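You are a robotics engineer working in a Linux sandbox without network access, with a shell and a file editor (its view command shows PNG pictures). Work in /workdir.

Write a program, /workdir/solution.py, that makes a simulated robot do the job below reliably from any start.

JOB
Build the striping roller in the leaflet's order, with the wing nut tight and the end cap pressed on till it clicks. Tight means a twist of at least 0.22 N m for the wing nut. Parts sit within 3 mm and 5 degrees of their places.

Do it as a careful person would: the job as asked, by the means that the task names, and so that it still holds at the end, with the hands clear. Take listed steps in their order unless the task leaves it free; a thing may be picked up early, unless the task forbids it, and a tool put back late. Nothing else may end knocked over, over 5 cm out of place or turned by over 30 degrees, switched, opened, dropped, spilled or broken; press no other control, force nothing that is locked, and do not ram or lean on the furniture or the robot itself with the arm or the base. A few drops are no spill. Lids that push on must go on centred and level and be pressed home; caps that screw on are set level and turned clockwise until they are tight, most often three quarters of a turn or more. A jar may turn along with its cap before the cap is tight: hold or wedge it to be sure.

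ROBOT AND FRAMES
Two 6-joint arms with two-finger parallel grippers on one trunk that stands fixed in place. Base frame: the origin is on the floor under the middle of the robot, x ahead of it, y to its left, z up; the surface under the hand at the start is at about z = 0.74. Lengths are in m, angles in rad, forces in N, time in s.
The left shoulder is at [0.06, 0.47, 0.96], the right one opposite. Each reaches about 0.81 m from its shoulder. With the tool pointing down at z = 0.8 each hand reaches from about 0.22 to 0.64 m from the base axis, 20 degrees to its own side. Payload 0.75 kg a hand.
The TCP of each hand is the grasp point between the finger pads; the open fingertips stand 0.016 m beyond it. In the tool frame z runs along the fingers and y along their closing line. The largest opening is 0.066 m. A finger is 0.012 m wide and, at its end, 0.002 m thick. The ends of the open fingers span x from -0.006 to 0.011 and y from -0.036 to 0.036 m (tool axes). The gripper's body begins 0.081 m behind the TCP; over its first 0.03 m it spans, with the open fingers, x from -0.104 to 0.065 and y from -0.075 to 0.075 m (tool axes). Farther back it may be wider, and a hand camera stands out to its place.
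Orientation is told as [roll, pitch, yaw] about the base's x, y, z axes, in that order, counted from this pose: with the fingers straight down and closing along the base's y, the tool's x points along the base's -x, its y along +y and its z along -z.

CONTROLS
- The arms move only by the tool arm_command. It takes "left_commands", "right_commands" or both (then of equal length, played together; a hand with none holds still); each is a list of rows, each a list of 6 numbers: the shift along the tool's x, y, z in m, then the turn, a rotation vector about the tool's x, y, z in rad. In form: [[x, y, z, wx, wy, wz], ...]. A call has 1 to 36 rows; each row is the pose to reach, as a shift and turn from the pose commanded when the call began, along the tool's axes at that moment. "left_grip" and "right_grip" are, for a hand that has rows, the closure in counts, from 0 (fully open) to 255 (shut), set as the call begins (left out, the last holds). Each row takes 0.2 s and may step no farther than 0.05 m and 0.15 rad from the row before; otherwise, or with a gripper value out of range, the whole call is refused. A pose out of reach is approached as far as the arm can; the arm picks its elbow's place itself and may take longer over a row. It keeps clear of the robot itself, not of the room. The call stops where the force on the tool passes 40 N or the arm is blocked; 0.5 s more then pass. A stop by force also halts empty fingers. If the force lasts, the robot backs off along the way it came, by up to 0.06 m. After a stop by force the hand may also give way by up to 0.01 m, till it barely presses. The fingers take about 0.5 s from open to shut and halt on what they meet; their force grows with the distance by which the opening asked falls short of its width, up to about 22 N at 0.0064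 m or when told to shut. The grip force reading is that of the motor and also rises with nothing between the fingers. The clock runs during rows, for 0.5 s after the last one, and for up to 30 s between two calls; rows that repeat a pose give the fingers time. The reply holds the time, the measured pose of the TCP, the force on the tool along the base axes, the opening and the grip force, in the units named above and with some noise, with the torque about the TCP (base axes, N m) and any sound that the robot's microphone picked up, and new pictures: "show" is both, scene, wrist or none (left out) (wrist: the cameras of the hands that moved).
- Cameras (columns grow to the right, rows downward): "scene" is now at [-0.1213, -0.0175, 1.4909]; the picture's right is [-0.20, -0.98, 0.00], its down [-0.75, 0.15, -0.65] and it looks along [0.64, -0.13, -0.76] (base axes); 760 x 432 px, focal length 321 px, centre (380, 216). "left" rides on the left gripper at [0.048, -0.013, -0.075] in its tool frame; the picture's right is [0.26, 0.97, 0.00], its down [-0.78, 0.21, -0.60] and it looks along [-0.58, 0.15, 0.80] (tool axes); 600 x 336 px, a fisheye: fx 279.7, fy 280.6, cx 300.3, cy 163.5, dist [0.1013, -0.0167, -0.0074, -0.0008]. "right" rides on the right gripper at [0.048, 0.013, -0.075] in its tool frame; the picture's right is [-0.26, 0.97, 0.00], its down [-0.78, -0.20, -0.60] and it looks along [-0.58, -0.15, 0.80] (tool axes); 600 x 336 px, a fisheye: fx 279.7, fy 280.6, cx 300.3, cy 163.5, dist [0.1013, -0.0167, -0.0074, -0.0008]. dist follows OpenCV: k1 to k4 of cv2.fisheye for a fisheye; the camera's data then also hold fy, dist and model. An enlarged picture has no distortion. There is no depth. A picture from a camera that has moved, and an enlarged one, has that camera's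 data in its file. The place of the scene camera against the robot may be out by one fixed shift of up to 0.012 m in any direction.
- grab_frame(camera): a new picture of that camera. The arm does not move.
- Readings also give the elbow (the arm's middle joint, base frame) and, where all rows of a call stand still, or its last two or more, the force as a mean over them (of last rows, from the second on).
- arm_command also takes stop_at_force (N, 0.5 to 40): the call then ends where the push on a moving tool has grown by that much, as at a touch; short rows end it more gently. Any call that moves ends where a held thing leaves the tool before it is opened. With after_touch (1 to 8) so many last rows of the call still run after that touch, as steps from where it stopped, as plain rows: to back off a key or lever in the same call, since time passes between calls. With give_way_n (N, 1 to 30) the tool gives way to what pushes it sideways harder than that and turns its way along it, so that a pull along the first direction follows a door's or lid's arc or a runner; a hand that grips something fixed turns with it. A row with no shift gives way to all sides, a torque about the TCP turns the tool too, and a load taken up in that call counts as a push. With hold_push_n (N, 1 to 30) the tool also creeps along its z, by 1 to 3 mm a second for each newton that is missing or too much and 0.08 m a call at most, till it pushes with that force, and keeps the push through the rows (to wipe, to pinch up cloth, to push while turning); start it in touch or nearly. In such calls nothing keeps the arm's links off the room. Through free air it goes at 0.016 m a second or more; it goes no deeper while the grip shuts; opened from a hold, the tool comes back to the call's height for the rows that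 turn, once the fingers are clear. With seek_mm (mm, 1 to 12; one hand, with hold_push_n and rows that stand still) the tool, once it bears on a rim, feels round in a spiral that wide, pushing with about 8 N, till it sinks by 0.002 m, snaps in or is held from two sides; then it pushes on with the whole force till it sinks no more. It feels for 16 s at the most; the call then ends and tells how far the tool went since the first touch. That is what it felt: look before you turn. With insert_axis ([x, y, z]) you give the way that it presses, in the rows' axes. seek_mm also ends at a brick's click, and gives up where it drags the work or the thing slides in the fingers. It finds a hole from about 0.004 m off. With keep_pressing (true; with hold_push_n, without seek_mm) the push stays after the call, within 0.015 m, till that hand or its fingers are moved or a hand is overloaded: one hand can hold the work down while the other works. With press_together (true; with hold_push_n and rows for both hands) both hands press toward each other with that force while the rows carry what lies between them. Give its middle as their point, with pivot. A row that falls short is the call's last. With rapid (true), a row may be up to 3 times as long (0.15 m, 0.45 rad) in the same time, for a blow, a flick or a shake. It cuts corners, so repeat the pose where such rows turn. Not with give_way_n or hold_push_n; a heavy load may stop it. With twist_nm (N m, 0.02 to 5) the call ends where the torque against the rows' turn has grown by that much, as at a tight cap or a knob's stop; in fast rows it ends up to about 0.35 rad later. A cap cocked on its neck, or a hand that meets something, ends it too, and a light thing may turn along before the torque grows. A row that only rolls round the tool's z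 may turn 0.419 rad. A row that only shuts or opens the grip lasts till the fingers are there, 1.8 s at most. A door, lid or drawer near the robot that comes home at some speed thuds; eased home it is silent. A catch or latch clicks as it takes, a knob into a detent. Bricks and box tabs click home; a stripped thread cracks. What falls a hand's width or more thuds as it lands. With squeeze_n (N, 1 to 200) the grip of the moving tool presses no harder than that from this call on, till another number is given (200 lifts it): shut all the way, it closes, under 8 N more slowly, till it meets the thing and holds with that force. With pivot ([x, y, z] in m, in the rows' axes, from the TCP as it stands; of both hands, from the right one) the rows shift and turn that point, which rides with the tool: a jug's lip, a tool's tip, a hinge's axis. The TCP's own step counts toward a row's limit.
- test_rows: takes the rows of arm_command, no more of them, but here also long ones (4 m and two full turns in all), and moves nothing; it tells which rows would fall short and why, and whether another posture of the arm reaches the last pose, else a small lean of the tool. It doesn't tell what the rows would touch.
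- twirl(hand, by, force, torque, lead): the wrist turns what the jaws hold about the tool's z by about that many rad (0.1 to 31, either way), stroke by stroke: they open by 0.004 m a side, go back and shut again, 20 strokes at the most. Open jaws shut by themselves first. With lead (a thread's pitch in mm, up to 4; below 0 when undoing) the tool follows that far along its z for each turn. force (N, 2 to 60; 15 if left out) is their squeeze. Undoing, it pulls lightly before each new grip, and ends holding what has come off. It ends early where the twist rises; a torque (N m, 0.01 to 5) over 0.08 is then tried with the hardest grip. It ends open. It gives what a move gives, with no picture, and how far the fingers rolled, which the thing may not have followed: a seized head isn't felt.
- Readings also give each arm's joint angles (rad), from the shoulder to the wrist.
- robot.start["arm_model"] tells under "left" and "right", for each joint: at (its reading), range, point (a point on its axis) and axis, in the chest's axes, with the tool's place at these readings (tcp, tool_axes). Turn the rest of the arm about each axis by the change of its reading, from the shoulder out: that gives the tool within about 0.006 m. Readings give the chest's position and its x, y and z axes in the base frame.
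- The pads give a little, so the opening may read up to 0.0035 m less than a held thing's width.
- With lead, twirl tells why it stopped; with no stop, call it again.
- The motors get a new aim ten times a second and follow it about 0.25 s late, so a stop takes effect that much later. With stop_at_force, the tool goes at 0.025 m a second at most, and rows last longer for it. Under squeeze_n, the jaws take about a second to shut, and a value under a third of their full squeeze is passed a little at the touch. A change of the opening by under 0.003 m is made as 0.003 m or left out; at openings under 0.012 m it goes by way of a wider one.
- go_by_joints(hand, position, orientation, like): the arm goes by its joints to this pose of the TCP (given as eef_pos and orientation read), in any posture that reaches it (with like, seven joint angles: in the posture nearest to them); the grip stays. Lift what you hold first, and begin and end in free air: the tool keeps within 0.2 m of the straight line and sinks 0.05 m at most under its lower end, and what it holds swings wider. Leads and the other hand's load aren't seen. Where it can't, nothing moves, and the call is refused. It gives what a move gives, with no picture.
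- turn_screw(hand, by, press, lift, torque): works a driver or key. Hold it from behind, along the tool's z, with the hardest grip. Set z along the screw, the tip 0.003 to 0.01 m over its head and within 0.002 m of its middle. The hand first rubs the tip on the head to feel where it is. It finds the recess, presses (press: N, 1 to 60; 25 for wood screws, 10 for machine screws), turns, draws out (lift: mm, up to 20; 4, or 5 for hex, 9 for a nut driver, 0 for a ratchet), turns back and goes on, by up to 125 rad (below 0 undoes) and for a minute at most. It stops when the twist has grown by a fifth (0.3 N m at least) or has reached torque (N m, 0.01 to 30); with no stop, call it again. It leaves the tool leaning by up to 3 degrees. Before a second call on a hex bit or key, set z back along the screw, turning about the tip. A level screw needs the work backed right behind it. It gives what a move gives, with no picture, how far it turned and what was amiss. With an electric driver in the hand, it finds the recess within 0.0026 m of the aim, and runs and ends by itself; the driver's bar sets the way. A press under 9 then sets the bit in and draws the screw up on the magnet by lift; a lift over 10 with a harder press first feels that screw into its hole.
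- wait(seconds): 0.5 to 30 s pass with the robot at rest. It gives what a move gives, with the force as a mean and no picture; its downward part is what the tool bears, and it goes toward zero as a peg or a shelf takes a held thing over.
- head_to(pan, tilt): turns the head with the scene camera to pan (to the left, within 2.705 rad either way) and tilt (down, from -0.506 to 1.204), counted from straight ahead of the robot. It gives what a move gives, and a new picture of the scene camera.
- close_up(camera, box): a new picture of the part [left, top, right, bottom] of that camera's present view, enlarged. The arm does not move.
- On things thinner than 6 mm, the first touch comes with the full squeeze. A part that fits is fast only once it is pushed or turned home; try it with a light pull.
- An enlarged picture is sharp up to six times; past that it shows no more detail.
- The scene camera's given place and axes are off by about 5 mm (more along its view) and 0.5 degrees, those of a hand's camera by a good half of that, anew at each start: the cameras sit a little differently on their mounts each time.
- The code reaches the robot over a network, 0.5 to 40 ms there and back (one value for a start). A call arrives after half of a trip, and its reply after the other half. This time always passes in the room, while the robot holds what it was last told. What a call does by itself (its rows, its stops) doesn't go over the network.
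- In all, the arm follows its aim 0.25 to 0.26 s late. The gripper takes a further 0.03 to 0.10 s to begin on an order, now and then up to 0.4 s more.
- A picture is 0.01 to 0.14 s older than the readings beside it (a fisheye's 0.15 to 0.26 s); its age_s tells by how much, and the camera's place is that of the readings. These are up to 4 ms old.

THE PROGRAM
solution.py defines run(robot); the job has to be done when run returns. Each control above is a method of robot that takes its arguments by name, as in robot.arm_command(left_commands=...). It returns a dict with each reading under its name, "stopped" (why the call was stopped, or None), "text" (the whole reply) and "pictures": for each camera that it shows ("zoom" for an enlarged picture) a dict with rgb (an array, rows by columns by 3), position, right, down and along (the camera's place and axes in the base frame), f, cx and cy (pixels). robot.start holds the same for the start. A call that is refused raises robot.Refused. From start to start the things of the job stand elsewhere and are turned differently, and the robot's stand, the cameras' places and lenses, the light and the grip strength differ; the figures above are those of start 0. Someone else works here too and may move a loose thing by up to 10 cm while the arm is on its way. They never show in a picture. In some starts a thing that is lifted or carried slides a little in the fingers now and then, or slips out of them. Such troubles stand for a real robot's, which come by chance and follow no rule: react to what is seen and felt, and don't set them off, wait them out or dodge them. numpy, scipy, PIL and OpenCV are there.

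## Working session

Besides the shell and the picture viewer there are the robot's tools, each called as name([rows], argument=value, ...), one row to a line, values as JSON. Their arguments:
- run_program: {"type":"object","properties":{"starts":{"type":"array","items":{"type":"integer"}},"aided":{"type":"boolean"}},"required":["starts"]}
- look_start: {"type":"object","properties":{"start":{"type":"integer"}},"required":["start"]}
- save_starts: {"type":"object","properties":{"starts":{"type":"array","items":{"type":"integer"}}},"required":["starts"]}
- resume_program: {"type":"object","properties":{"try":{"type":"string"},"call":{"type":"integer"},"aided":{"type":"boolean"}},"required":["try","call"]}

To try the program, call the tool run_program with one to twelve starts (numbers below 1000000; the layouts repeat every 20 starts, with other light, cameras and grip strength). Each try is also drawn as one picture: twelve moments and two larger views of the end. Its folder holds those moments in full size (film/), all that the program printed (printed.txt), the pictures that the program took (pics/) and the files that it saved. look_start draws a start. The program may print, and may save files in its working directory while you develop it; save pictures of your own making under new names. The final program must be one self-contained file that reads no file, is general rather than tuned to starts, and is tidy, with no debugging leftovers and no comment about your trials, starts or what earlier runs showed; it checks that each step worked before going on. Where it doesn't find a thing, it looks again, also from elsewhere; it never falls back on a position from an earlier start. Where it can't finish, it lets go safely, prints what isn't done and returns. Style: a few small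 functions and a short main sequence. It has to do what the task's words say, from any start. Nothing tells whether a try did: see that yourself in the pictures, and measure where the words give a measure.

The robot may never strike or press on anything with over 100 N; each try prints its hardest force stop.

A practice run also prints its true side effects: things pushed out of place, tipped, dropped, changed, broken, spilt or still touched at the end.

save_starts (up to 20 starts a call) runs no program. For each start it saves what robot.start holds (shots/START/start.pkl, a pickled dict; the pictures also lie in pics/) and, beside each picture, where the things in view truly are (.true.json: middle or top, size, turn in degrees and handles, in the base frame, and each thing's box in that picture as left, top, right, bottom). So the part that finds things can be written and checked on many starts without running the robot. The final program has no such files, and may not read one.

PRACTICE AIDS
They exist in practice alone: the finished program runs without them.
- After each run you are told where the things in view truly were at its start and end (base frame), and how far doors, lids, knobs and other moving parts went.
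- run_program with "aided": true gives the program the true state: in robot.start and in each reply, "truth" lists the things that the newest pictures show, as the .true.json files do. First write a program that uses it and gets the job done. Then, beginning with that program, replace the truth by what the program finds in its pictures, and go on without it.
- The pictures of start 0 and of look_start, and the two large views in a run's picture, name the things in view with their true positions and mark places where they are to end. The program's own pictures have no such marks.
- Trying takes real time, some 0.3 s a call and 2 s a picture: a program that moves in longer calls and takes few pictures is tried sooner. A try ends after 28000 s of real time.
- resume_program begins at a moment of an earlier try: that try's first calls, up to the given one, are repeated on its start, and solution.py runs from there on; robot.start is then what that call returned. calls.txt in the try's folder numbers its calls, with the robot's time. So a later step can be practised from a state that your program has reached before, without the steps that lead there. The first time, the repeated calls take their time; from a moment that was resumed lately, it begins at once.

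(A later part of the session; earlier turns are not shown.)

run_program(starts=[1,2,5,7], aided=true)

```text
start 1: the program ran to its end; ended at 108 s after 80 calls; force stops 0; side effects: striper cap is still touched; striper cap does not stay where it was left; picture: runs/033_start1/film.png
truly, at the start (base frame, m): end disc middle [0.541, 0.181, 0.756], turned -135.0 degrees; narrow foam ring middle [0.658, 0.191, 0.757], turned -135.0 degrees; short spacer middle [0.59, 0.23, 0.756], turned -135.0 degrees; narrow foam ring middle [0.714, 0.248, 0.757], turned -135.0 degrees; long spacer middle [0.336, -0.025, 0.76], turned -135.0 degrees; wide foam ring middle [0.318, -0.148, 0.765], turned -135.0 degrees; long spacer middle [0.29, -0.071, 0.76], turned -135.0 degrees; narrow foam ring middle [0.375, -0.092, 0.757], turned -135.0 degrees; short spacer middle [0.636, 0.276, 0.756], turned -135.0 degrees; narrow foam ring middle [0.689, 0.329, 0.757], turned -135.0 degrees; end disc middle [0.385, 0.025, 0.756], turned -135.0 degrees; wing nut middle [0.488, 0.127, 0.76], turned -135.0 degrees; end cap middle [0.431, 0.071, 0.76], turned -135.0 degrees; roller frame middle [0.541, -0.102, 0.84], turned -135.0 degrees; roller parts board middle [0.544, 0.021, 0.789], turned -135.0 degrees
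truly, at the end (base frame, m): end disc middle [0.541, 0.181, 0.756], turned -135.0 degrees; narrow foam ring middle [0.657, 0.191, 0.757], turned -135.0 degrees; short spacer middle [0.59, 0.23, 0.756], turned -135.0 degrees; narrow foam ring middle [0.714, 0.248, 0.757], turned -135.0 degrees; long spacer middle [0.336, -0.025, 0.76], turned -135.0 degrees; wide foam ring middle [0.318, -0.148, 0.765], turned -135.0 degrees; long spacer middle [0.29, -0.071, 0.76], turned -135.0 degrees; narrow foam ring middle [0.375, -0.092, 0.757], turned -135.0 degrees; short spacer middle [0.636, 0.276, 0.756], turned -135.0 degrees; narrow foam ring middle [0.689, 0.329, 0.757], turned -135.0 degrees; end disc middle [0.385, 0.025, 0.756], turned -135.0 degrees; wing nut middle [0.488, 0.127, 0.76], turned -135.0 degrees; end cap middle [0.543, -0.026, 1.006], turned -146.0 degrees; roller frame middle [0.543, -0.073, 0.89], turned -123.0 degrees; roller parts board middle [0.544, 0.021, 0.789], turned -135.0 degrees
Not done: end cap; stopped in row 6 (right hand): the arm was blocked; the commanded pose is now the measured one.
The right hand could not be cleared.

start 2: the program ran to its end; ended at 156 s after 130 calls; force stops 0; side effects: none; picture: runs/033_start2/film.png
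truly, at the start (base frame, m): end disc middle [0.541, 0.18, 0.756], turned -135.0 degrees; narrow foam ring middle [0.658, 0.191, 0.757], turned -135.0 degrees; short spacer middle [0.59, 0.23, 0.756], turned -135.0 degrees; narrow foam ring middle [0.714, 0.247, 0.757], turned -135.0 degrees; long spacer middle [0.336, -0.025, 0.76], turned -135.0 degrees; wide foam ring middle [0.318, -0.148, 0.765], turned -135.0 degrees; long spacer middle [0.29, -0.071, 0.76], turned -135.0 degrees; narrow foam ring middle [0.375, -0.092, 0.757], turned -135.0 degrees; short spacer middle [0.636, 0.276, 0.756], turned -135.0 degrees; narrow foam ring middle [0.689, 0.329, 0.757], turned -135.0 degrees; end disc middle [0.385, 0.025, 0.756], turned -135.0 degrees; wing nut middle [0.488, 0.127, 0.76], turned -135.0 degrees; end cap middle [0.431, 0.071, 0.76], turned -135.0 degrees; roller frame middle [0.541, -0.103, 0.84], turned -135.0 degrees; roller parts board middle [0.544, 0.021, 0.789], turned -135.0 degrees
truly, at the end (base frame, m): end disc middle [0.541, 0.18, 0.756], turned -135.0 degrees; narrow foam ring middle [0.658, 0.191, 0.757], turned -135.0 degrees; short spacer middle [0.59, 0.23, 0.756], turned -135.0 degrees; narrow foam ring middle [0.714, 0.247, 0.757], turned -135.0 degrees; long spacer middle [0.336, -0.025, 0.76], turned -135.0 degrees; wide foam ring middle [0.318, -0.149, 0.765], turned -135.0 degrees; long spacer middle [0.29, -0.071, 0.76], turned -135.0 degrees; narrow foam ring middle [0.375, -0.092, 0.757], turned -135.0 degrees; short spacer middle [0.636, 0.276, 0.756], turned -135.0 degrees; narrow foam ring middle [0.689, 0.329, 0.757], turned -135.0 degrees; end disc middle [0.385, 0.025, 0.756], turned -135.0 degrees; wing nut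 middle [0.488, 0.127, 0.76], turned -135.0 degrees; end cap middle [0.604, -0.039, 0.926], turned -157.0 degrees; striped cloth middle [0.644, -0.595, 0.766], its own corners [[0.602, -0.541, 0.741], [0.556, -0.676, 0.741], [0.563, -0.645, 0.797], [0.777, -0.5, 0.741]], 18% lying open; roller frame middle [0.541, -0.103, 0.84], turned -135.0 degrees
The roller is built.

start 5: the program ran to its end; ended at 151 s after 111 calls; force stops 0; side effects: striper frame tipped; picture: runs/033_start5/film.png
truly, at the start (base frame, m): end disc middle [0.541, 0.181, 0.756], turned -135.0 degrees; narrow foam ring middle [0.658, 0.191, 0.757], turned -135.0 degrees; short spacer middle [0.59, 0.23, 0.756], turned -135.0 degrees; narrow foam ring middle [0.714, 0.248, 0.757], turned -135.0 degrees; long spacer middle [0.336, -0.025, 0.76], turned -135.0 degrees; wide foam ring middle [0.318, -0.148, 0.765], turned -135.0 degrees; long spacer middle [0.29, -0.071, 0.76], turned -135.0 degrees; narrow foam ring middle [0.375, -0.092, 0.757], turned -135.0 degrees; short spacer middle [0.636, 0.276, 0.756], turned -135.0 degrees; narrow foam ring middle [0.689, 0.329, 0.757], turned -135.0 degrees; end disc middle [0.385, 0.025, 0.756], turned -135.0 degrees; wing nut middle [0.488, 0.127, 0.76], turned -135.0 degrees; end cap middle [0.431, 0.071, 0.76], turned -135.0 degrees; roller frame middle [0.541, -0.102, 0.84], turned -135.0 degrees; roller parts board middle [0.544, 0.021, 0.789], turned -135.0 degrees
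truly, at the end (base frame, m): end disc middle [0.541, 0.181, 0.756], turned -135.0 degrees; narrow foam ring middle [0.658, 0.191, 0.757], turned -135.0 degrees; short spacer middle [0.59, 0.23, 0.756], turned -135.0 degrees; narrow foam ring middle [0.714, 0.248, 0.757], turned -135.0 degrees; long spacer middle [0.336, -0.025, 0.76], turned -135.0 degrees; wide foam ring middle [0.318, -0.148, 0.765], turned -135.0 degrees; long spacer middle [0.29, -0.071, 0.76], turned -135.0 degrees; narrow foam ring middle [0.375, -0.092, 0.757], turned -135.0 degrees; short spacer middle [0.636, 0.276, 0.756], turned -135.0 degrees; narrow foam ring middle [0.689, 0.329, 0.757], turned -135.0 degrees; end disc middle [0.385, 0.025, 0.756], turned -135.0 degrees; wing nut middle [0.488, 0.127, 0.76], turned -135.0 degrees; end cap middle [0.514, 0.082, 0.765], turned -53.0 degrees; striped cloth middle [0.644, -0.595, 0.766], its own corners [[0.602, -0.541, 0.741], [0.556, -0.676, 0.741], [0.563, -0.645, 0.797], [0.777, -0.5, 0.741]], 18% lying open
Not done: end cap; stopped in row 5 (right hand): the held thing left the tool; the commanded pose is now the measured one.

start 7: the program ran to its end; ended at 121 s after 86 calls; force stops 0; side effects: none; picture: runs/033_start7/film.png
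truly, at the start (base frame, m): end disc middle [0.541, 0.181, 0.756], turned -135.0 degrees; narrow foam ring middle [0.658, 0.191, 0.757], turned -135.0 degrees; short spacer middle [0.59, 0.23, 0.756], turned -135.0 degrees; narrow foam ring middle [0.714, 0.248, 0.757], turned -135.0 degrees; long spacer middle [0.336, -0.025, 0.76], turned -135.0 degrees; wide foam ring middle [0.318, -0.148, 0.765], turned -135.0 degrees; long spacer middle [0.29, -0.071, 0.76], turned -135.0 degrees; narrow foam ring middle [0.375, -0.092, 0.757], turned -135.0 degrees; short spacer middle [0.636, 0.276, 0.756], turned -135.0 degrees; narrow foam ring middle [0.689, 0.329, 0.757], turned -135.0 degrees; end disc middle [0.385, 0.025, 0.756], turned -135.0 degrees; wing nut middle [0.488, 0.127, 0.76], turned -135.0 degrees; end cap middle [0.431, 0.071, 0.76], turned -135.0 degrees; roller frame middle [0.541, -0.102, 0.84], turned -135.0 degrees; roller parts board middle [0.544, 0.021, 0.789], turned -135.0 degrees
truly, at the end (base frame, m): end disc middle [0.541, 0.181, 0.756], turned -135.0 degrees; narrow foam ring middle [0.658, 0.191, 0.757], turned -135.0 degrees; short spacer middle [0.59, 0.23, 0.756], turned -135.0 degrees; narrow foam ring middle [0.714, 0.248, 0.757], turned -135.0 degrees; long spacer middle [0.336, -0.025, 0.76], turned -135.0 degrees; wide foam ring middle [0.318, -0.148, 0.765], turned -135.0 degrees; long spacer middle [0.29, -0.071, 0.76], turned -135.0 degrees; narrow foam ring middle [0.375, -0.092, 0.757], turned -135.0 degrees; short spacer middle [0.636, 0.276, 0.756], turned -135.0 degrees; narrow foam ring middle [0.689, 0.329, 0.757], turned -135.0 degrees; end disc middle [0.385, 0.025, 0.756], turned -135.0 degrees; wing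 nut middle [0.488, 0.127, 0.76], turned -135.0 degrees; end cap middle [0.605, -0.039, 0.926], turned -156.0 degrees; striped cloth middle [0.644, -0.595, 0.766], its own corners [[0.602, -0.541, 0.741], [0.556, -0.676, 0.741], [0.563, -0.645, 0.797], [0.777, -0.5, 0.741]], 18% lying open; roller frame middle [0.541, -0.102, 0.84], turned -135.0 degrees
The roller is built.
```

```bash
cd /workdir; ls; wc -l src/*.py; cat build.sh; cat /tmp/short.py; cat runs/033_start1/log.txt | tail -60
```

```text
build.sh
dev
pics
runs
shots
solution.py
src
start0
v
  161 src/a_shapes.py
  155 src/b_view.py
  111 src/c_scene.py
  202 src/d_arm.py
  172 src/e_hand.py
  138 src/f_fetch.py
  127 src/g_mount.py
  110 src/h_nut.py
   19 src/i_run.py
 1195 total
cd /workdir; cat src/*.py "$@" > solution.py; python3 -m pyflakes solution.py 2>/dev/null; cd /tmp && python3 -c "exec(open('/workdir/solution.py').read())"
LEAFLET[:12] = []
LIMIT[0] = 260
_prepare = prepare
def prepare(b): _prepare(b); b.bare = 0.017
  #4 t6 free_spot f0 [] [ 0.47  -0.012] [40.3, 36.0]
  #7 t12 find_fingers f0 [0.86] left [4.3, 1.1, 18.0]
  #12 t20 find_axle f1 [0.72, 0.75] left [11.6, 37.4, -13.1] [0.0079 0.0634 0.998 ]
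  #17 t30 find_fingers f3 [0.83] right [7.1, -2.6, 14.3]
  #24 t40 find_axle f4 [0.73, 0.81, 0.82] right [15.5, -11.9, 5.7] [ 0.0015 -0.1222  0.9925]
POINT end cap #26 t45
  #27 t45 choose f7 [] end cap right [0.4211 0.0614] 0.9 room 38.9 15
  #30 t51 first_look f7 [0.84] [24.2, 2.5, 0.6] [ 0.0969 -0.0554  0.9938]
  #40 t61 check_load f11 [0.77] 0.0149 [-2.1, 0.4, 3.6] ([0.432, 0.069, 0.809], 0, -135.0)
  #40 t61 pick f7  [0.86, 0.89, 0.85]
  #43 t65 check_load f12 [0.76] 0.0149 [-1.5, 0.5, 3.3] ([0.612, -0.038, 0.968], 1, -154.0)
  #45 t69 watch f13 [0.73] [0.0, 0.0, -0.0]
  #48 t70 gauge f14 [0.69, 0.89, 0.76, 0.79] e [3.0, -0.1] gap 11.0 lean [-2.9, 0.5] ([0.603, -0.04, 0.946], 3, -155.0)
  #51 t72 gauge f18 [0.73, 0.81, 0.88, 0.8] e [0.2, -2.4] gap 7.9 lean [-0.7, 0.8] ([0.604, -0.036, 0.942], 1, -154.0)
  #60 t80 gauge f22 [0.67, 0.89, 0.83, 0.76] e [0.3, -0.1] gap -7.4 lean [0.4, 0.4] ([0.605, -0.038, 0.927], 1, -154.0)
  #61 t82 push f26 [] [-0.  0. -5.] [ 0.607  -0.0495  0.9413] [4.5, 2.4, 9.3]
  #62 t83 push f26 [] [ -1.   1. -10.] [ 0.6066 -0.0494  0.941 ] [5.2, 3.7, 14.2]
   >> 63 None ['heard: snap'] [5.6, 3.3, 16.4] [-0.22, 0.16, -0.02]
  #63 t85 push f26 [] [ -1.   1. -15.] [ 0.6056 -0.0495  0.94  ] [5.6, 3.3, 16.4]
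  #64 t86 push f26 [] [ -2.   2. -20.] [ 0.6056 -0.0491  0.9398] [5.8, 5.4, 21.1]
  #65 t87 push f26 [] [ -2.   2. -25.] [ 0.6049 -0.049   0.9394] [6.2, 4.7, 24.1]
  #66 t89 push f26 [] [ -2.   3. -30.] [ 0.6044 -0.0487  0.9391] [3.8, 1.8, 25.4]
  #67 t90 push f26 [] [ -3.   3. -35.] [ 0.6041 -0.0489  0.9374] [7.0, 4.6, 29.5]
  #68 t91 push f26 [] [ -3.   4. -40.] [ 0.6034 -0.049   0.9364] [6.8, 4.8, 29.6]
  #73 t99 recover f26 [] left
   >> 76 stopped in row 6 (right hand): the arm was blocked; the commanded pose is now the measured one ['stops so far: 1', 'stopped in row 6 (right hand): the arm was blocked; the commanded pose is now the measured one'] [2.4, 1.0, -1.0] [0.12, -0.19, 0.03]
  #76 t103 put HITCH stopped in row 6 (right hand): the arm was blocked; the commanded pose is now the measured one fits 26 []
  #76 t103 recover HITCH stopped in row 6 (right hand): the arm was blocked; the commanded pose is now the measured one fits 26 []
   >> 77 None ['stops so far: 1'] [4.9, 2.2, -0.2] [0.15, -0.06, 0.05]
  #77 t104 recover f26 [] left
   >> 78 None ['stops so far: 1'] [-1.2, -2.7, -2.7] [-0.14, 0.12, 0.02]
   >> 79 None ['stops so far: 1'] [9.6, 9.3, 14.4] [-0.1, -0.09, 0.04]
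   >> 80 stopped in row 7 (right hand): the arm was blocked; the commanded pose is now the measured one ['stops so far: 2', 'stopped in row 7 (right hand): the arm was blocked; the commanded pose is now the measured one'] [10.1, 7.4, 0.7] [0.1, -0.26, -0.1]
  #80 t108 put HITCH stopped in row 7 (right hand): the arm was blocked; the commanded pose is now the measured one fits 26 []
  #80 t108 recover HITCH stopped in row 7 (right hand): the arm was blocked; the commanded pose is now the measured one fits 26 []
```

```bash
cd /workdir; cat src/a_shapes.py src/b_view.py
```

```text
"""Builds the striping roller: rings and spacers onto the axle, then the wing nut and the end cap.

The arms' readings are off by many millimetres, so the scene camera only tells roughly where things
lie. Every fine move goes by the hand cameras, which fit the outlines of parts, axle and fingers.
The right hand mounts all parts. The left hand passes on what lies too far away and watches the axle
from the side. Lengths are in metres and angles in degrees, unless a comment says otherwise.
"""
from collections import namedtuple

import cv2
import numpy as np
from scipy.ndimage import gaussian_filter1d
from scipy.spatial.transform import Rotation

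LEAFLET = ["end disc", "narrow ring", "short spacer", "narrow ring", "long spacer", "wide ring",
           "long spacer", "narrow ring", "short spacer", "narrow ring", "end disc", "wing nut", "end cap"]

BOARD_Z = 0.752  # top of the parts board
AXLE_HEIGHT = 0.175  # the axle's tip over the board
AXLE_LENGTH = 0.163  # from its collar to its tip
HANDLE_HEIGHT = 0.075  # the handle's middle over the board
HANDLE_TO_AXLE = 0.125
PITCH = 0.00125
TILT = 45  # the hands lean this far from upright, or they would not reach the axle
STEEP = 5  # the left hand's lean when it has to turn the wing nut
CARRY_Z = BOARD_Z + AXLE_HEIGHT + 0.045
UP = np.array([0.0, 0.0, 1.0])


class Hitch(Exception):
    """A step went wrong and may be tried again."""


class Stop(Hitch):
    """A move ended early; the second argument holds the robot's words."""


class Missing(Hitch):
    """A hand did not find the thing in the second argument."""


def unit(v):
    return v / np.linalg.norm(v, axis=-1, keepdims=True)


def turn(vector):
    return Rotation.from_rotvec(vector).as_matrix()


def rotvec(matrix):
    return Rotation.from_matrix(matrix).as_rotvec()


def wrap(angle):
    """The angle of a line, between -90 and 90 degrees."""
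    return (angle + 90) % 180 - 90


def heading(v):
    return np.degrees(np.arctan2(v[1], v[0]))


def distance_to(points, a, b):
    """From the points to the line that runs from a to b."""
    share = np.clip((points - a) @ (b - a) / ((b - a) @ (b - a) + 1e-12), 0, 1)
    return np.linalg.norm(points - a - share[..., None] * (b - a), axis=-1)


# ---------------------------------------------------------------------------------------- shapes
# A shape gives points and tangents of the edges that an eye sees. Shapes are drawn up in mm.

def segments(lines, count):
    lines = np.array(lines, float) / 1000
    share = (np.arange(count)[:, None] + 0.5) / count
    points = np.vstack([a + (b - a) * share for a, b in lines])
    return points, np.repeat(unit(lines[:, 1] - lines[:, 0]), count, axis=0)


class Wire:
    """Edges that do not depend on the point of view."""

    def __init__(self, points, tangents):
        self.points, self.tangents = points, tangents

    def edges(self, eye):
        return self.points, self.tangents


class Turned:
    """A round part: its side from z to z, and its front arcs and whole circles as (radius, z)."""

    def __init__(self, radius, side, arcs=(), circles=()):
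        self.radius, self.side, self.arcs, self.circles = radius, side, arcs, circles

    def edges(self, eye):
        facing = np.arctan2(eye[1], eye[0])
        half = np.arccos(min(0.99, self.radius / 1000 / np.hypot(*eye[:2])))
        sides = [[(self.radius * np.cos(a), self.radius * np.sin(a), z) for z in self.side]
                 for a in (facing - half, facing + half)]
        pieces = [segments(sides, int(8 + 0.6 * np.ptp(self.side)))]
        for span, curves in ((half, self.arcs), (np.pi, self.circles)):
            for r, z in curves:
                count = int(8 + 2.2 * span * r ** 0.75)
                a = facing + span * ((2 * np.arange(count) + 1) / count - 1)
                pieces.append((np.c_[r * np.cos(a), r * np.sin(a), np.full(count, z)] / 1000,
                               np.c_[-np.sin(a), np.cos(a), 0 * a]))
        return [np.vstack(column) for column in zip(*pieces)]


class WingNut(Turned):
    """A hub with two wings along x; hub, wings and axle hide each other."""
    WING = [(9, 2), (13.4, 3.1), (20.6, 11), (19.7, 17), (13, 17), (7.9, 10.2)]

    def edges(self, eye):
        lines = [[(end * r, face, z) for r, z in pair]
                 for end in (-1, 1) for face in (-2.1, 2.1) for pair in zip(self.WING, self.WING[1:])]
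        points, tangents = (np.vstack(pair) for pair in zip(super().edges(eye), segments(lines, 4)))
        rays = 1000 * points + unit(eye - points) * np.arange(0.8, 30)[:, None, None]
        x, y, z = np.abs(rays[..., 0]), np.abs(rays[..., 1]), rays[..., 2]
        hub = (np.hypot(x, y) < 8.6) & (z > 0.3) & (z < 9.9)
        axle = (np.hypot(x, y) < 4) & (z < 20)
        wings = (y < 1.9) & (x < 20) & (z > np.maximum(2.4, 1.1 * x - 11.2)) & (z < np.minimum(16.6, 1.33 * x - 0.8))
        seen = ~(hub | axle | wings).any(axis=0)
        return points[seen], tangents[seen]


def ring(radius, height, chamfer, hub=()):
    return Turned(radius, (chamfer, height - chamfer),
                  arcs=[(radius, height - chamfer), (radius, chamfer), (radius - chamfer, 0)],
                  circles=[(radius - chamfer, height), (4.4, height - 0.6), *((r, height) for r in hub)])


def rod(length, with_tip=True):
    """The top of the axle, with its origin at the tip."""
    tip = ([(4, -1.7), (4, -26)][:1 + (length > 0.026)], [(3, 0)]) if with_tip else ()
    return Turned(4, (-1000 * min(length, 0.06), -1.7), *tip)


# The ends of the open fingers in tool axes, from the middle between their lower corners.
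FINGERS = Wire(*segments([[(x, side * (33 + y), z) for x, y, z in line] for side in (-1, 1) for line in (
    [(0, 1.5, 0), (1, 8.5, -11)], [(0, 0, 0), (-9.7, 0, -0.2)], [(-9.7, 0, -0.2), (-15, 1.3, -13.8)])], 12))

# Colours are logarithms of red, green and blue against those of the board.
WHITE, HOLE, GREEN = (0.03, 0.13, 0.38), (-0.6, -0.5, -0.3), (-1.07, -0.61, -0.53)
Part = namedtuple("Part", "radius height colour shape")
PARTS = {
    "end disc": Part(0.017, 0.008, WHITE, ring(17, 8, 0.7)),
    "narrow ring": Part(0.023, 0.011, (0.02, -0.02, -0.35), ring(23, 11, 1.5, hub=[11.4])),
    "wide ring": Part(0.023, 0.026, (-0.65, -0.27, 0.19), ring(23, 26, 1.5, hub=[11.4])),
    "short spacer": Part(0.012, 0.009, (-1.03, -0.94, -0.74), ring(12, 9, 0.7)),
    "long spacer": Part(0.012, 0.016, (-0.14, -0.61, -0.48), ring(12, 16, 0.7)),
    "wing nut": Part(0.009, 0.0102, (-0.44, -0.39, -0.21),
                     WingNut(9, (0.8, 9.5), [(9, 9.5), (9, 0.8)], [(8.3, 10.2), (5, 10.2)])),
    "end cap": Part(0.008, 0.0136, (0.01, -0.24, -0.47), Turned(8, (0.5, 13.6), [(8, 13.6), (8, 8.7), (8, 0.4)])),
}


def span_of(name):
    return 0.021 if name == "wing nut" else PARTS[name].radius


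# -------------------------------------------------------------------------------------- pictures

Fit = namedtuple("Fit", "score at axes")  # score: about the share of the edges that were found
FREE, STIFF = 0.002, 0.04  # how firmly a fit keeps to the turn that it began with


def score_of(fit):
    return fit.score


class View:
    """An enlarged picture, in which shapes are fitted to edges."""

    def __init__(self, picture):
        self.eye = np.array(picture["position"])
        self.axes = np.array([picture["right"], picture["down"], picture["along"]])
        self.focal, self.centre = picture["f"], np.array([picture["cx"], picture["cy"]])
        self.sharp = np.log(picture["rgb"].astype(np.float32) + 30)
        self.smooth = cv2.GaussianBlur(self.sharp, (0, 0), 1.2)

    def pixel(self, points):
        d = (points - self.eye) @ self.axes.T
        return self.centre + self.focal * d[..., :2] / d[..., 2:]

    def shows(self, pixels):
        return ((pixels > 3) & (pixels < np.array(self.sharp.shape[1::-1]) - 4)).all(axis=-1)

    @staticmethod
    def sample(image, pixels):
        return cv2.remap(image, pixels.astype(np.float32), None, cv2.INTER_LINEAR, borderMode=cv2.BORDER_REPLICATE)

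    def outline(self, shape, at, axes):
        """The shape's edge points as offsets from its origin and as pixels, and their normals."""
        points, tangents = shape.edges((self.eye - at) @ axes)
        offsets = points @ axes.T
        pixels = self.pixel(at + offsets)
        along = unit(self.pixel(at + offsets + 1e-4 * tangents @ axes.T) - pixels)
        return offsets, pixels, np.c_[-along[:, 1], along[:, 0]]

    def uncovered(self, shape, at, axes, inside):
        """The shape without the edges behind a body; inside tells it for points in the shape's axes."""
        eye = (self.eye - at) @ axes
        points, tangents = shape.edges(eye)
        seen = ~inside(points + unit(eye - points) * np.arange(0, 0.06, 0.001)[:, None, None]).any(axis=0)
        return Wire(points[seen], tangents[seen])

    def lattice(self, at, across, deep, layers=5):
        """Places around at: a millimetre apart across the line of sight, in a few layers along it."""
        sight = at - self.eye
        side = unit(np.cross(sight, UP))
        steps = np.arange(-across, across + 1e-9, 0.001)
        a, b, d = (g.reshape(-1, 1) for g in np.meshgrid(steps, steps, np.linspace(-deep, deep, layers)))
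        return self.eye + (sight + a * side + b * np.cross(unit(sight), side)) * (1 + d / np.linalg.norm(sight))

    def edge_maps(self, scale):
        """How near each pixel is to an edge, for each of twelve directions."""
        small = cv2.resize(self.smooth, None, fx=scale, fy=scale, interpolation=cv2.INTER_AREA)
        gx, gy = cv2.Sobel(small, -1, 1, 0) / 8, cv2.Sobel(small, -1, 0, 1) / 8
        power = np.array([((gx * np.cos(a) + gy * np.sin(a)) ** 2).sum(axis=2) for a in np.arange(12) * np.pi / 12])
        top = power.max(axis=0)
        edges = ((power > 0.88 * top) * top / (top + 0.035 ** 2)).astype(np.float32)
        maps = np.array([cv2.GaussianBlur(cv2.dilate(e, np.ones((3, 3))), (0, 0), 1.2) for e in edges])
        maps[:, [0, -1]] = maps[:, :, [0, -1]] = 0
        return maps

    def search(self, shape, places, turns, keep=6):
        """The best few of all these places and turns."""
        middle = places.mean(axis=0)
        scale = min(1, 2500 * np.linalg.norm(middle - self.eye) / self.focal)
        maps = self.edge_maps(scale)
        seen = ((places - self.eye) @ self.axes.T).astype(np.float32)[:, None]
        centre = ((self.centre + 0.5) * scale).astype(np.float32)
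        scores = []
        for axes in turns:
            offsets, _, normals = (column[::2] for column in self.outline(shape, middle, axes))
            direction = np.round(np.arctan2(normals[:, 1], normals[:, 0]) * 12 / np.pi).astype(int) % 12
            offsets = (offsets @ self.axes.T).astype(np.float32)
            zoom = np.float32(self.focal * scale) / (seen[..., 2] + offsets[:, 2])
            u, v = (np.clip((seen[..., i] + offsets[:, i]) * zoom + centre[i], 0, maps.shape[2 - i] - 1).astype(np.int32)
                    for i in (0, 1))
            scores.append(maps[direction, v, u].mean(axis=1))
        best, which, fits = np.max(scores, axis=0), np.argmax(scores, axis=0), []
        for _ in range(keep):
            i = best.argmax()
            fits.append(Fit(best[i], places[i], turns[which[i]]))
            best[np.linalg.norm(places - places[i], axis=1) < 0.0032] = -1
        return fits

    def nearest_edges(self, pixels, normals, reach):
        """How far along each normal the likeliest edge lies, and its weight."""
        steps = np.arange(-int(2.5 * reach) - 2, int(2.5 * reach) + 3)
        profile = self.sample(self.smooth, pixels[:, None] + normals[:, None] * steps[:, None])
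        slope = np.linalg.norm(profile[:, 2:] - profile[:, :-2], axis=2) / 2
        before, here, after = slope[:, :-2], slope[:, 1:-1], slope[:, 2:]
        peak = (here > before) & (here >= after)
        offset = steps[2:-2] + peak * 0.5 * (before - after) / np.minimum(before + after - 2 * here, -1e-9)
        weight = peak * here ** 2 / (here ** 2 + 0.02 ** 2) * np.exp(-0.5 * (offset / reach) ** 2)
        return offset[np.arange(len(offset)), weight.argmax(axis=1)], weight.max(axis=1)

    def refine(self, shape, first, stiffness):
        """Pulls the shape onto the edges near it."""
        _, at, axes = first
        for reach in np.geomspace(0.001, 0.00012, 12):
            offsets, pixels, normals = self.outline(shape, at, axes)
            scale = self.focal / np.linalg.norm(at - self.eye)
            error, weight = self.nearest_edges(pixels, normals, max(reach * scale, 1))
            inside = self.shows(pixels)
            weight = weight * inside
            moves = [*np.eye(3), *(np.cross(axis, offsets) for axis in np.eye(3))]
            slopes = np.array([((self.pixel(at + offsets + 1e-5 * m) - pixels) * normals).sum(axis=1) * 1e5
                               for m in moves])
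            prior = (np.r_[[0.01] * 3, np.ones(3) * stiffness] * scale) ** 2
            back = np.r_[first.at - at, rotvec(first.axes @ axes.T)]
            step = np.linalg.solve(slopes * weight @ slopes.T + np.diag(prior), slopes @ (weight * error) + prior * back)
            at, axes = at + step[:3], turn(step[3:]) @ axes
        return Fit(weight.sum() / max(inside.sum(), 0.6 * len(weight)), at, axes)

    def best(self, shape, places, turns, stiffness=FREE):
        return max((self.refine(shape, fit, stiffness) for fit in self.search(shape, places, turns)), key=score_of)

    def locate(self, shape, at, axes, across, deep=None, leans=(0,), spins=(0,), stiffness=FREE):
        """The best fit within across and deep of this pose, leaning (in rad) and spun as listed."""
        ahead = unit((at - self.eye) * [1, 1, 0])
        turns = [turn(a * ahead + b * np.cross(ahead, UP)) @ axes @ turn(np.radians(spin) * UP)
                 for a in leans for b in leans for spin in spins]
        return self.best(shape, self.lattice(at, across, deep or across), turns, stiffness)

    def onto_thread(self, fit):
        """Moves a rod's tip to the distance and height at which the thread's ripple shows."""
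        eye = (self.eye - fit.at) @ fit.axes
        around = np.arctan2(eye[1], eye[0]) + np.linspace(-0.7, 0.7, 7)[:, None]
        z = np.arange(-0.07, 0.04, 0.0002)
        front = np.stack(np.broadcast_arrays(0.004 * np.cos(around), 0.004 * np.sin(around), z), axis=-1)
        shade = self.sample(self.sharp, self.pixel(fit.at + front @ fit.axes.T)).mean(axis=(0, 2))
        scales = np.arange(0.8, 1.25, 0.005)
        waves = (shade - gaussian_filter1d(shade, 4)) * np.exp(2j * np.pi * z * scales[:, None] / PITCH)
        best = np.abs(waves.sum(axis=1)).argmax()
        ripple = np.abs(gaussian_filter1d(waves[best], 6))
        length = int(122 / scales[best])
        window = np.r_[-np.ones(40), np.ones(length), -np.ones(40)]
        match = np.correlate(ripple / (ripple + 0.3 * ripple.max() + 1e-9) - 0.3, window, "valid") / len(window)
        tip = fit.at + (z[match.argmax() + 40 + length] + 0.0017) * fit.axes[:, 2]
        return Fit(match.max(), self.eye + (tip - self.eye) * scales[best], fit.axes)

    def locate_axle(self, at, axes, within, leans, bare):
        """The axle's tip, and whether its thread was seen."""
        shape, ahead = rod(bare), unit((at - self.eye) * [1, 1, 0])
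        fits = self.search(shape, self.lattice(at, within, within, 9), [turn(a * ahead) @ axes for a in leans])
        thread = max(map(self.onto_thread, fits), key=score_of)
        if thread.score < 0.26:
            return max((self.refine(shape, fit, STIFF) for fit in fits), key=score_of), False
        turns = [turn(a * ahead) @ thread.axes for a in (-0.02, 0, 0.02)]
        return self.best(shape, self.lattice(thread.at, 0.002, 0.001), turns, STIFF), True
```

```bash
cd /workdir; cat src/c_scene.py src/d_arm.py
```

```text
# ------------------------------------------------------------------------------ the scene camera

CELL = 0.002  # size of a pixel in the plan of the table
PLAN = np.dstack(np.meshgrid(np.arange(0.05, 0.95, CELL), np.arange(-0.6, 0.6, CELL), indexing="ij"))
TINT = np.float32([[0.33, 0.33, 0.33], [2.0, -2.0, 0], [0, 1.6, -1.6]]).T  # makes hue count more than shade
HEAD_POSES = [(0.0, 0.8), (0.0, 1.05), (0.35, 0.85), (-0.35, 0.85)]  # pan and tilt in rad
Thing = namedtuple("Thing", "name at radius height score")


def plan_of(view):
    """The picture laid onto the board's plane, the colours of its ground, and where the board is."""
    pixels = view.pixel(np.dstack([PLAN, np.full(PLAN.shape[:2], BOARD_Z)]))
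    plan, shown = view.sample(view.sharp, pixels), view.shows(pixels)
    ground = cv2.medianBlur(np.uint8(100 * (plan - 3.3)), 51) / np.float32(100) + np.float32(3.305)
    wood = cv2.blur((2 * ground[..., 0] - ground[..., 2]) * shown, (61, 61))
    seed = np.unravel_index(wood.argmax(), wood.shape)
    alike = np.uint8(shown & (np.linalg.norm((ground - ground[seed]) @ TINT, axis=2) < 0.33))
    regions = cv2.connectedComponents(cv2.erode(alike, np.ones((7, 7))))[1]
    board = cv2.fillConvexPoly(0 * alike, cv2.convexHull(cv2.findNonZero(np.uint8(regions == regions[seed]))), 1)
    return np.where(shown[..., None], plan, ground) @ TINT, ground @ TINT, board > 0


def slant_at(view, at):
    """How far the plan shifts a point here for each metre of its height."""
    return (at[:2] - view.eye[:2]) / (view.eye[2] - BOARD_Z)


def sprite(strokes):
    """A small plan painted with round strokes (from, to, radius, colour), and the area that counts."""
    half = int(max(np.abs([a, b]).max() + radius for a, b, radius, _ in strokes) / CELL) + 4
    grid = np.dstack(np.mgrid[-half:half + 1, -half:half + 1]) * CELL
    image, area = np.zeros((*grid.shape[:2], 3)), np.zeros(grid.shape[:2])
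    for a, b, radius, colour in strokes:
        depth = radius - distance_to(grid, a, b)
        image += np.clip(0.5 + depth / CELL, 0, 1)[..., None] * (colour @ TINT - image)
        area = np.maximum(area, depth > -0.007)
    return cv2.GaussianBlur(np.float32(image), (0, 0), 0.6), np.float32(area)


def best_match(plan, cell, sprites):
    """How well (0 to 1), where near this cell and by which sprite the plan is matched best."""
    found = []
    for index, (image, area) in enumerate(sprites):
        size = len(image) + 20
        patch = cv2.getRectSubPix(plan, (size, size), (float(cell[1]), float(cell[0])))
        overlap, own = cv2.matchTemplate(patch, image, cv2.TM_CCORR), (image ** 2).sum()
        there = cv2.matchTemplate((patch ** 2).sum(axis=2), area, cv2.TM_CCORR)
        gain = np.clip(overlap / own, 0.7, 1.4)
        _, score, _, (j, i) = cv2.minMaxLoc(2 * gain * overlap / (there + gain ** 2 * own))
        found.append((score, PLAN[tuple(cell)] + CELL * np.array([i - 10, j - 10]), index))
    return max(found, key=lambda match: match[0])


def part_sprites(name, slant):
    """How the part may look in the plan, about its middle."""
    part = PARTS[name]
    top = part.height / 2 * slant
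    strokes = [(-top, top, part.radius, np.array(part.colour) - 0.25), (top, top, part.radius, part.colour)]
    if name.endswith("ring"):
        strokes.append((top, top, 0.0114, WHITE))
    if name != "end cap":
        strokes.append((top, top, 0.0042, HOLE))
    if name != "wing nut":
        return [sprite(strokes)]
    wings = [0.017 * np.array([np.cos(a), np.sin(a)]) for a in np.radians(np.arange(0, 180, 20))]
    return [sprite([(top - w, top + w, 0.004, part.colour)] + strokes) for w in wings]


def find_parts(view, frame):
    """What may be loose parts on the board. A place can have several names; all but the best count less."""
    plan, ground, board = plan_of(view)
    plan -= ground
    for piece in frame:
        shade = piece.at[:2], piece.at[:2] + piece.height * slant_at(view, piece.at)
        board &= distance_to(PLAN, *shade) > piece.radius + 0.012
    unusual = cv2.GaussianBlur(np.linalg.norm(plan, axis=2), (0, 0), 5)
    things = []
    for cell in np.argwhere(board & (unusual > 0.08) & (unusual == cv2.dilate(unusual, np.ones((7, 7))))):
        slant = slant_at(view, PLAN[tuple(cell)])
        for name, part in PARTS.items():
            score, at, _ = best_match(plan, cell, part_sprites(name, slant))
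            things.append(Thing(name, np.r_[at - part.height / 2 * slant, BOARD_Z], part.radius, part.height, score))
    rivals = [max(other.score for other in things if overlap(thing, other)) for thing in things]
    things = [thing._replace(score=thing.score - 0.2 * (thing.score < best)) for thing, best in zip(things, rivals)]
    return [thing for thing in things if thing.score > 0.3]


def overlap(one, other):
    return np.linalg.norm(one.at - other.at) < max(one.radius, other.radius) + 0.012


def find_frame(view):
    """The frame as a row of upright pieces, the axle first; empty if it is not seen."""
    plan, _, board = plan_of(view)
    plan -= np.median(plan[board], axis=0)
    near = cv2.dilate(np.uint8(board), np.ones((41, 41)))
    green = cv2.GaussianBlur(np.exp(-((plan - GREEN @ TINT) ** 2).sum(axis=2) / 0.2), (0, 0), 12) * near
    ways = [np.array([np.cos(a), np.sin(a)]) for a in np.radians(np.arange(0, 180, 5))]
    score, at, way = best_match(plan, np.unravel_index(green.argmax(), green.shape),
                                [sprite([(-0.05 * w, 0.05 * w, 0.016, GREEN)]) for w in ways])
    handle = np.r_[at - HANDLE_HEIGHT * slant_at(view, at), BOARD_Z + AXLE_HEIGHT]
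    around = np.array([(x, y, 0) for x in range(-20, 21) for y in range(-20, 21)]) / 1000
    ends = np.vstack([handle + np.r_[side * HANDLE_TO_AXLE * ways[way], 0] + around for side in (-1, 1)])
    axle = view.search(Turned(4, (-1000 * AXLE_LENGTH, 0)), ends, [np.eye(3)], keep=1)[0]
    if score < 0.4 or axle.score < 0.4:
        return []
    foot, toward = axle.at - AXLE_HEIGHT * UP, unit(handle - axle.at)
    return [Thing("axle", foot, 0.025, AXLE_HEIGHT, axle.score)] + [
        Thing("handle", foot + d * toward, 0.02, HANDLE_HEIGHT + 0.02, score) for d in np.arange(0.03, 0.19, 0.025)]


# ------------------------------------------------------------------------------------------ arms

DOWN = np.diag([-1.0, 1.0, -1.0])  # the tool's axes at zero roll, pitch and yaw
JOINTS = [0, 1, 3, 4, 5, 6]  # the readings that belong to real joints
SIDEWAYS = [0, 3, 5]  # the joints that take the tool out of the arm's upright plane
SOFTNESS = np.array([2.7, 2.7, 2.7, 8, 8, 8]) / 1000  # rad per N m
OPEN, SHUT = 0, 255


def aim(azimuth, tilt, roll=0):
    """Tool axes for fingers that lean outward along azimuth."""
    return turn(np.radians(azimuth) * UP) @ turn([0, -np.radians(tilt), 0]) @ DOWN @ turn(np.radians(roll) * UP)


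class Linkage:
    """The geometry of one arm. Joint angles q are in rad."""

    def __init__(self, start, side):
        model, chest = start["arm_model"][side], np.array(start["chest position"])
        self.rest, self.points, self.axes = (np.array(model[key])[JOINTS] for key in ("at", "point", "axis"))
        self.points, self.axes = self.points + chest, unit(self.axes)
        self.tcp = model["tcp"] + chest
        self.tool = Rotation.from_matrix(np.transpose(model["tool_axes"])).as_matrix()

    def forward(self, q):
        """The tool's place and axes, then the joints' places and axes."""
        rotation, shift, points, axes = np.eye(3), np.zeros(3), [], []
        for point, axis, step in zip(self.points, self.axes, turn(self.axes * (q - self.rest)[:, None])):
            points.append(rotation @ point + shift)
            axes.append(rotation @ axis)
            shift, rotation = shift + rotation @ (point - step @ point), rotation @ step
        return rotation @ self.tcp + shift, rotation @ self.tool, np.array(points), np.array(axes)

    def jacobian(self, q):
        at, _, points, axes = self.forward(q)
        return np.vstack([np.cross(axes, at - points).T, axes.T])

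    def inverse(self, at, axes, q, upright=True):
        """The joint angles near q for this pose; upright keeps the forearm from rolling."""
        free = np.array([1, 1, 1, not upright, 1, 1])
        q, weights = q * free, np.repeat([1, 0.2], 3)
        for _ in range(60):
            here, facing = self.forward(q)[:2]
            error = weights * np.r_[at - here, rotvec(axes @ facing.T)]
            slopes = weights[:, None] * self.jacobian(q) * free
            step = np.linalg.solve(slopes.T @ slopes + 1e-7 * np.eye(6), slopes.T @ error)
            q = q + step / max(1, np.abs(step).max() / 0.3)
            if np.abs(step).max() < 1e-5:
                break
        if np.abs(error).max() > 0.001 or q[2] < 0.25:
            raise Hitch("a place is out of reach")
        return q

    def order_for(self, q, lag):
        """What to command so that the soft joints come to rest at q; lag is the sign of their last move."""
        tcp, _, points, axes = self.forward(q)
        shoulder, elbow, wrist = points[[1, 2, 4]]
        masses = [(0.79, 0.3 * shoulder + 0.7 * elbow), (0.74, (elbow + wrist) / 2), (0.115, wrist),
                  (0.65, (wrist + tcp) / 2)]
        upper, lower = (sum(np.cross(at - points[j], -9.81 * kg * UP) @ axes[j] for kg, at in masses[j - 1:])
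                        for j in (1, 2))
        sag = np.array([0, 4 + 2.17 * upper, 2.6 * lower, 0, 1.5, 0])
        friction = np.array([2 + 0.2 * upper, 3.5 + 1.65 * upper, 2.2 * lower, 0, 2.5, 0])
        return q + (friction * lag - sag) / 1000


class Arm:
    """Moves one arm so that its readings end up where they are wanted."""

    def __init__(self, robot, side):
        self.robot, self.side, self.linkage = robot, side, Linkage(robot.start, side)
        self.shoulder = self.linkage.points[1]
        self.read(robot.start)
        self.goal, self.sent = self.at, (self.at, self.axes)
        self.order, self.lag, self.tilt, self.roll = self.q, np.zeros(6), 0, 0

    def read(self, reply):
        self.at, self.width = np.array(reply[self.side + "_eef_pos"]), reply[self.side + "_gripper_width"]
        self.axes = Rotation.from_euler("xyz", reply[self.side + "_orientation"]).as_matrix() @ DOWN
        self.torque = np.array(reply[self.side + "_wrist_torque"])
        q = np.array(reply[self.side + "_joint angles"])[JOINTS]
        slopes = self.linkage.jacobian(q)[:3]
        error = self.at - self.linkage.forward(q)[0]
        self.q = q + np.linalg.solve(slopes.T @ slopes + 1e-3 * np.eye(6), slopes.T @ error)

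    def call(self, control, **arguments):
        try:
            reply = getattr(self.robot, control)(**arguments)
        except self.robot.Refused as refusal:
            raise Hitch(f"a move was refused ({refusal})") from None
        self.read(reply)
        if reply["stopped"] or "out of reach" in reply["text"]:
            self.sent = self.at, self.axes
            raise Stop(reply["stopped"] or "a move fell short", reply["text"])
        return reply["text"]

    def distance(self, at):
        return np.hypot(*(at - self.shoulder)[:2])

    def outward(self, at):
        return unit((at - self.shoulder) * [1, 1, 0])

    def azimuth(self, at):
        return heading(at - self.shoulder)

    def solve(self, at, tilt, roll, q):
        return self.linkage.inverse(at, aim(self.azimuth(at), tilt, roll), q)

    def send(self, poses, grip=None, **options):
        """Commands these poses in rows of a lawful length, and returns the robot's words."""
        rows, text = [self.sent], ""
        for at, axes in poses:
            before, facing = rows[-1]
            spin = rotvec(facing.T @ axes)
            count = int(max(np.linalg.norm(at - before) / 0.048, np.linalg.norm(spin) / 0.145)) + 1
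            rows += [(before + t * (at - before), facing @ turn(t * spin)) for t in np.arange(1, count + 1) / count]
        if grip is not None:
            options[self.side + "_grip"] = grip
        for first in range(1, len(rows), 36):
            (before, facing), batch = self.sent, rows[first:first + 36]
            options[self.side + "_commands"] = [np.r_[(at - before) @ facing, rotvec(facing.T @ axes)].tolist()
                                                for at, axes in batch]
            text += self.call("arm_command", **options)
            self.sent = batch[-1]
        return text

    def play(self, path, planar=False, pause=0, **options):
        """Goes through these joint angles after a pause of some rows; planar allows no move sideways."""
        q, lag, orders = self.q, self.lag, []
        for goal in path:
            before, lag = lag, np.clip(lag + (goal - q) / 0.0007, -1, 1)
            if not orders and np.abs(lag - before)[1:3].max() > 0.5:
                orders.append(self.linkage.order_for(q, lag))
            q = goal
            orders.append(self.linkage.order_for(q, lag))
        orders = np.array(orders + orders[-1:])
        if planar:
            orders[:, SIDEWAYS], lag[0] = self.order[SIDEWAYS], self.lag[0]
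        self.order, self.lag = orders[-1], lag
        return self.send([self.sent] * pause + [self.linkage.forward(order)[:2] for order in orders], **options)

    def line(self, at, tilt=None, roll=None, step=0.03, **options):
        """Goes straight to this place and eases in."""
        start = np.r_[self.at, self.tilt, self.roll]
        end = np.r_[at, self.tilt if tilt is None else tilt, self.roll if roll is None else roll]
        length = np.linalg.norm(at - self.at)
        count = int(max(length / step, np.abs(end - start)[3:].max() / 6)) + 1
        rows = [*range(1, count), *([count - 0.4, count - 0.1] if length / count > 0.004 else []), count]
        path = [self.q]
        for row in rows:
            pose = start + (end - start) * row / count
            path.append(self.solve(pose[:3], *pose[3:], path[-1]))
        self.goal, self.tilt, self.roll = end[:3], *end[3:]
        return self.play(path[1:], **options)

    def nudge(self, shift, **options):
        return self.line(self.goal + shift, **options)

    def jump(self, q):
        """Goes to these joint angles, whatever was commanded before."""
        self.lag = np.sign(q - self.q)
        self.order, like = self.linkage.order_for(q, self.lag), np.zeros(7)
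        like[JOINTS] = self.order
        at, axes = self.linkage.forward(self.order)[:2]
        angles = Rotation.from_matrix(axes @ DOWN).as_euler("xyz")
        self.call("go_by_joints", hand=self.side, position=at.tolist(), orientation=angles.tolist(), like=like.tolist())
        self.goal, self.sent = self.at, (at, axes)

    def jump_to(self, at, tilt=TILT):
        swing = np.radians(self.azimuth(at)) * self.linkage.axes[0, 2]
        self.jump(self.solve(at, tilt, 0, np.array([swing, 0.4, 1.5, 0, 0.6, 0])))
        self.goal, self.tilt, self.roll = at, tilt, 0

    def settle(self, at):
        """Comes to within a millimetre of this place: first from above in the arm's plane, then sideways."""
        out, self.goal = self.outward(at), at
        for attempt in range(8):
            error = at - self.at
            if abs(error @ out) < 0.0007 and abs(error[2]) < 0.002:
                break
            self.goal = self.goal + 0.4 * (attempt > 0) * (error @ out * out + error[2] * UP)
            self.play([self.solve(self.goal + h * UP, self.tilt, self.roll, self.q) for h in (0.004, 0.002, 0.0006, 0)],
                      planar=True)
        for _ in range(12):
            error = np.radians(self.azimuth(at) - self.azimuth(self.at)) * self.linkage.axes[0, 2]
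            if abs(error) * self.distance(at) < 0.0005:
                break
            way = np.sign(error)
            self.order[0] += way * max(0.6 * abs(error), 0.0006) + (way - self.lag[0]) * 0.0012
            self.lag[0] = way
            self.send([self.linkage.forward(self.order)[:2]])

    def push(self, force):
        """Leads the soft joints beyond their last order, so that the tool presses with about this force."""
        order = self.order + SOFTNESS * (force @ self.linkage.jacobian(self.q)[:3])
        before, (at, axes) = self.sent[0], self.linkage.forward(order)[:2]
        return self.send([(before + t * (at - before), axes) for t in (0.33, 0.67, 1, 1)])

    def grip(self, closure):
        self.send([self.sent] * 4, grip=closure)
```

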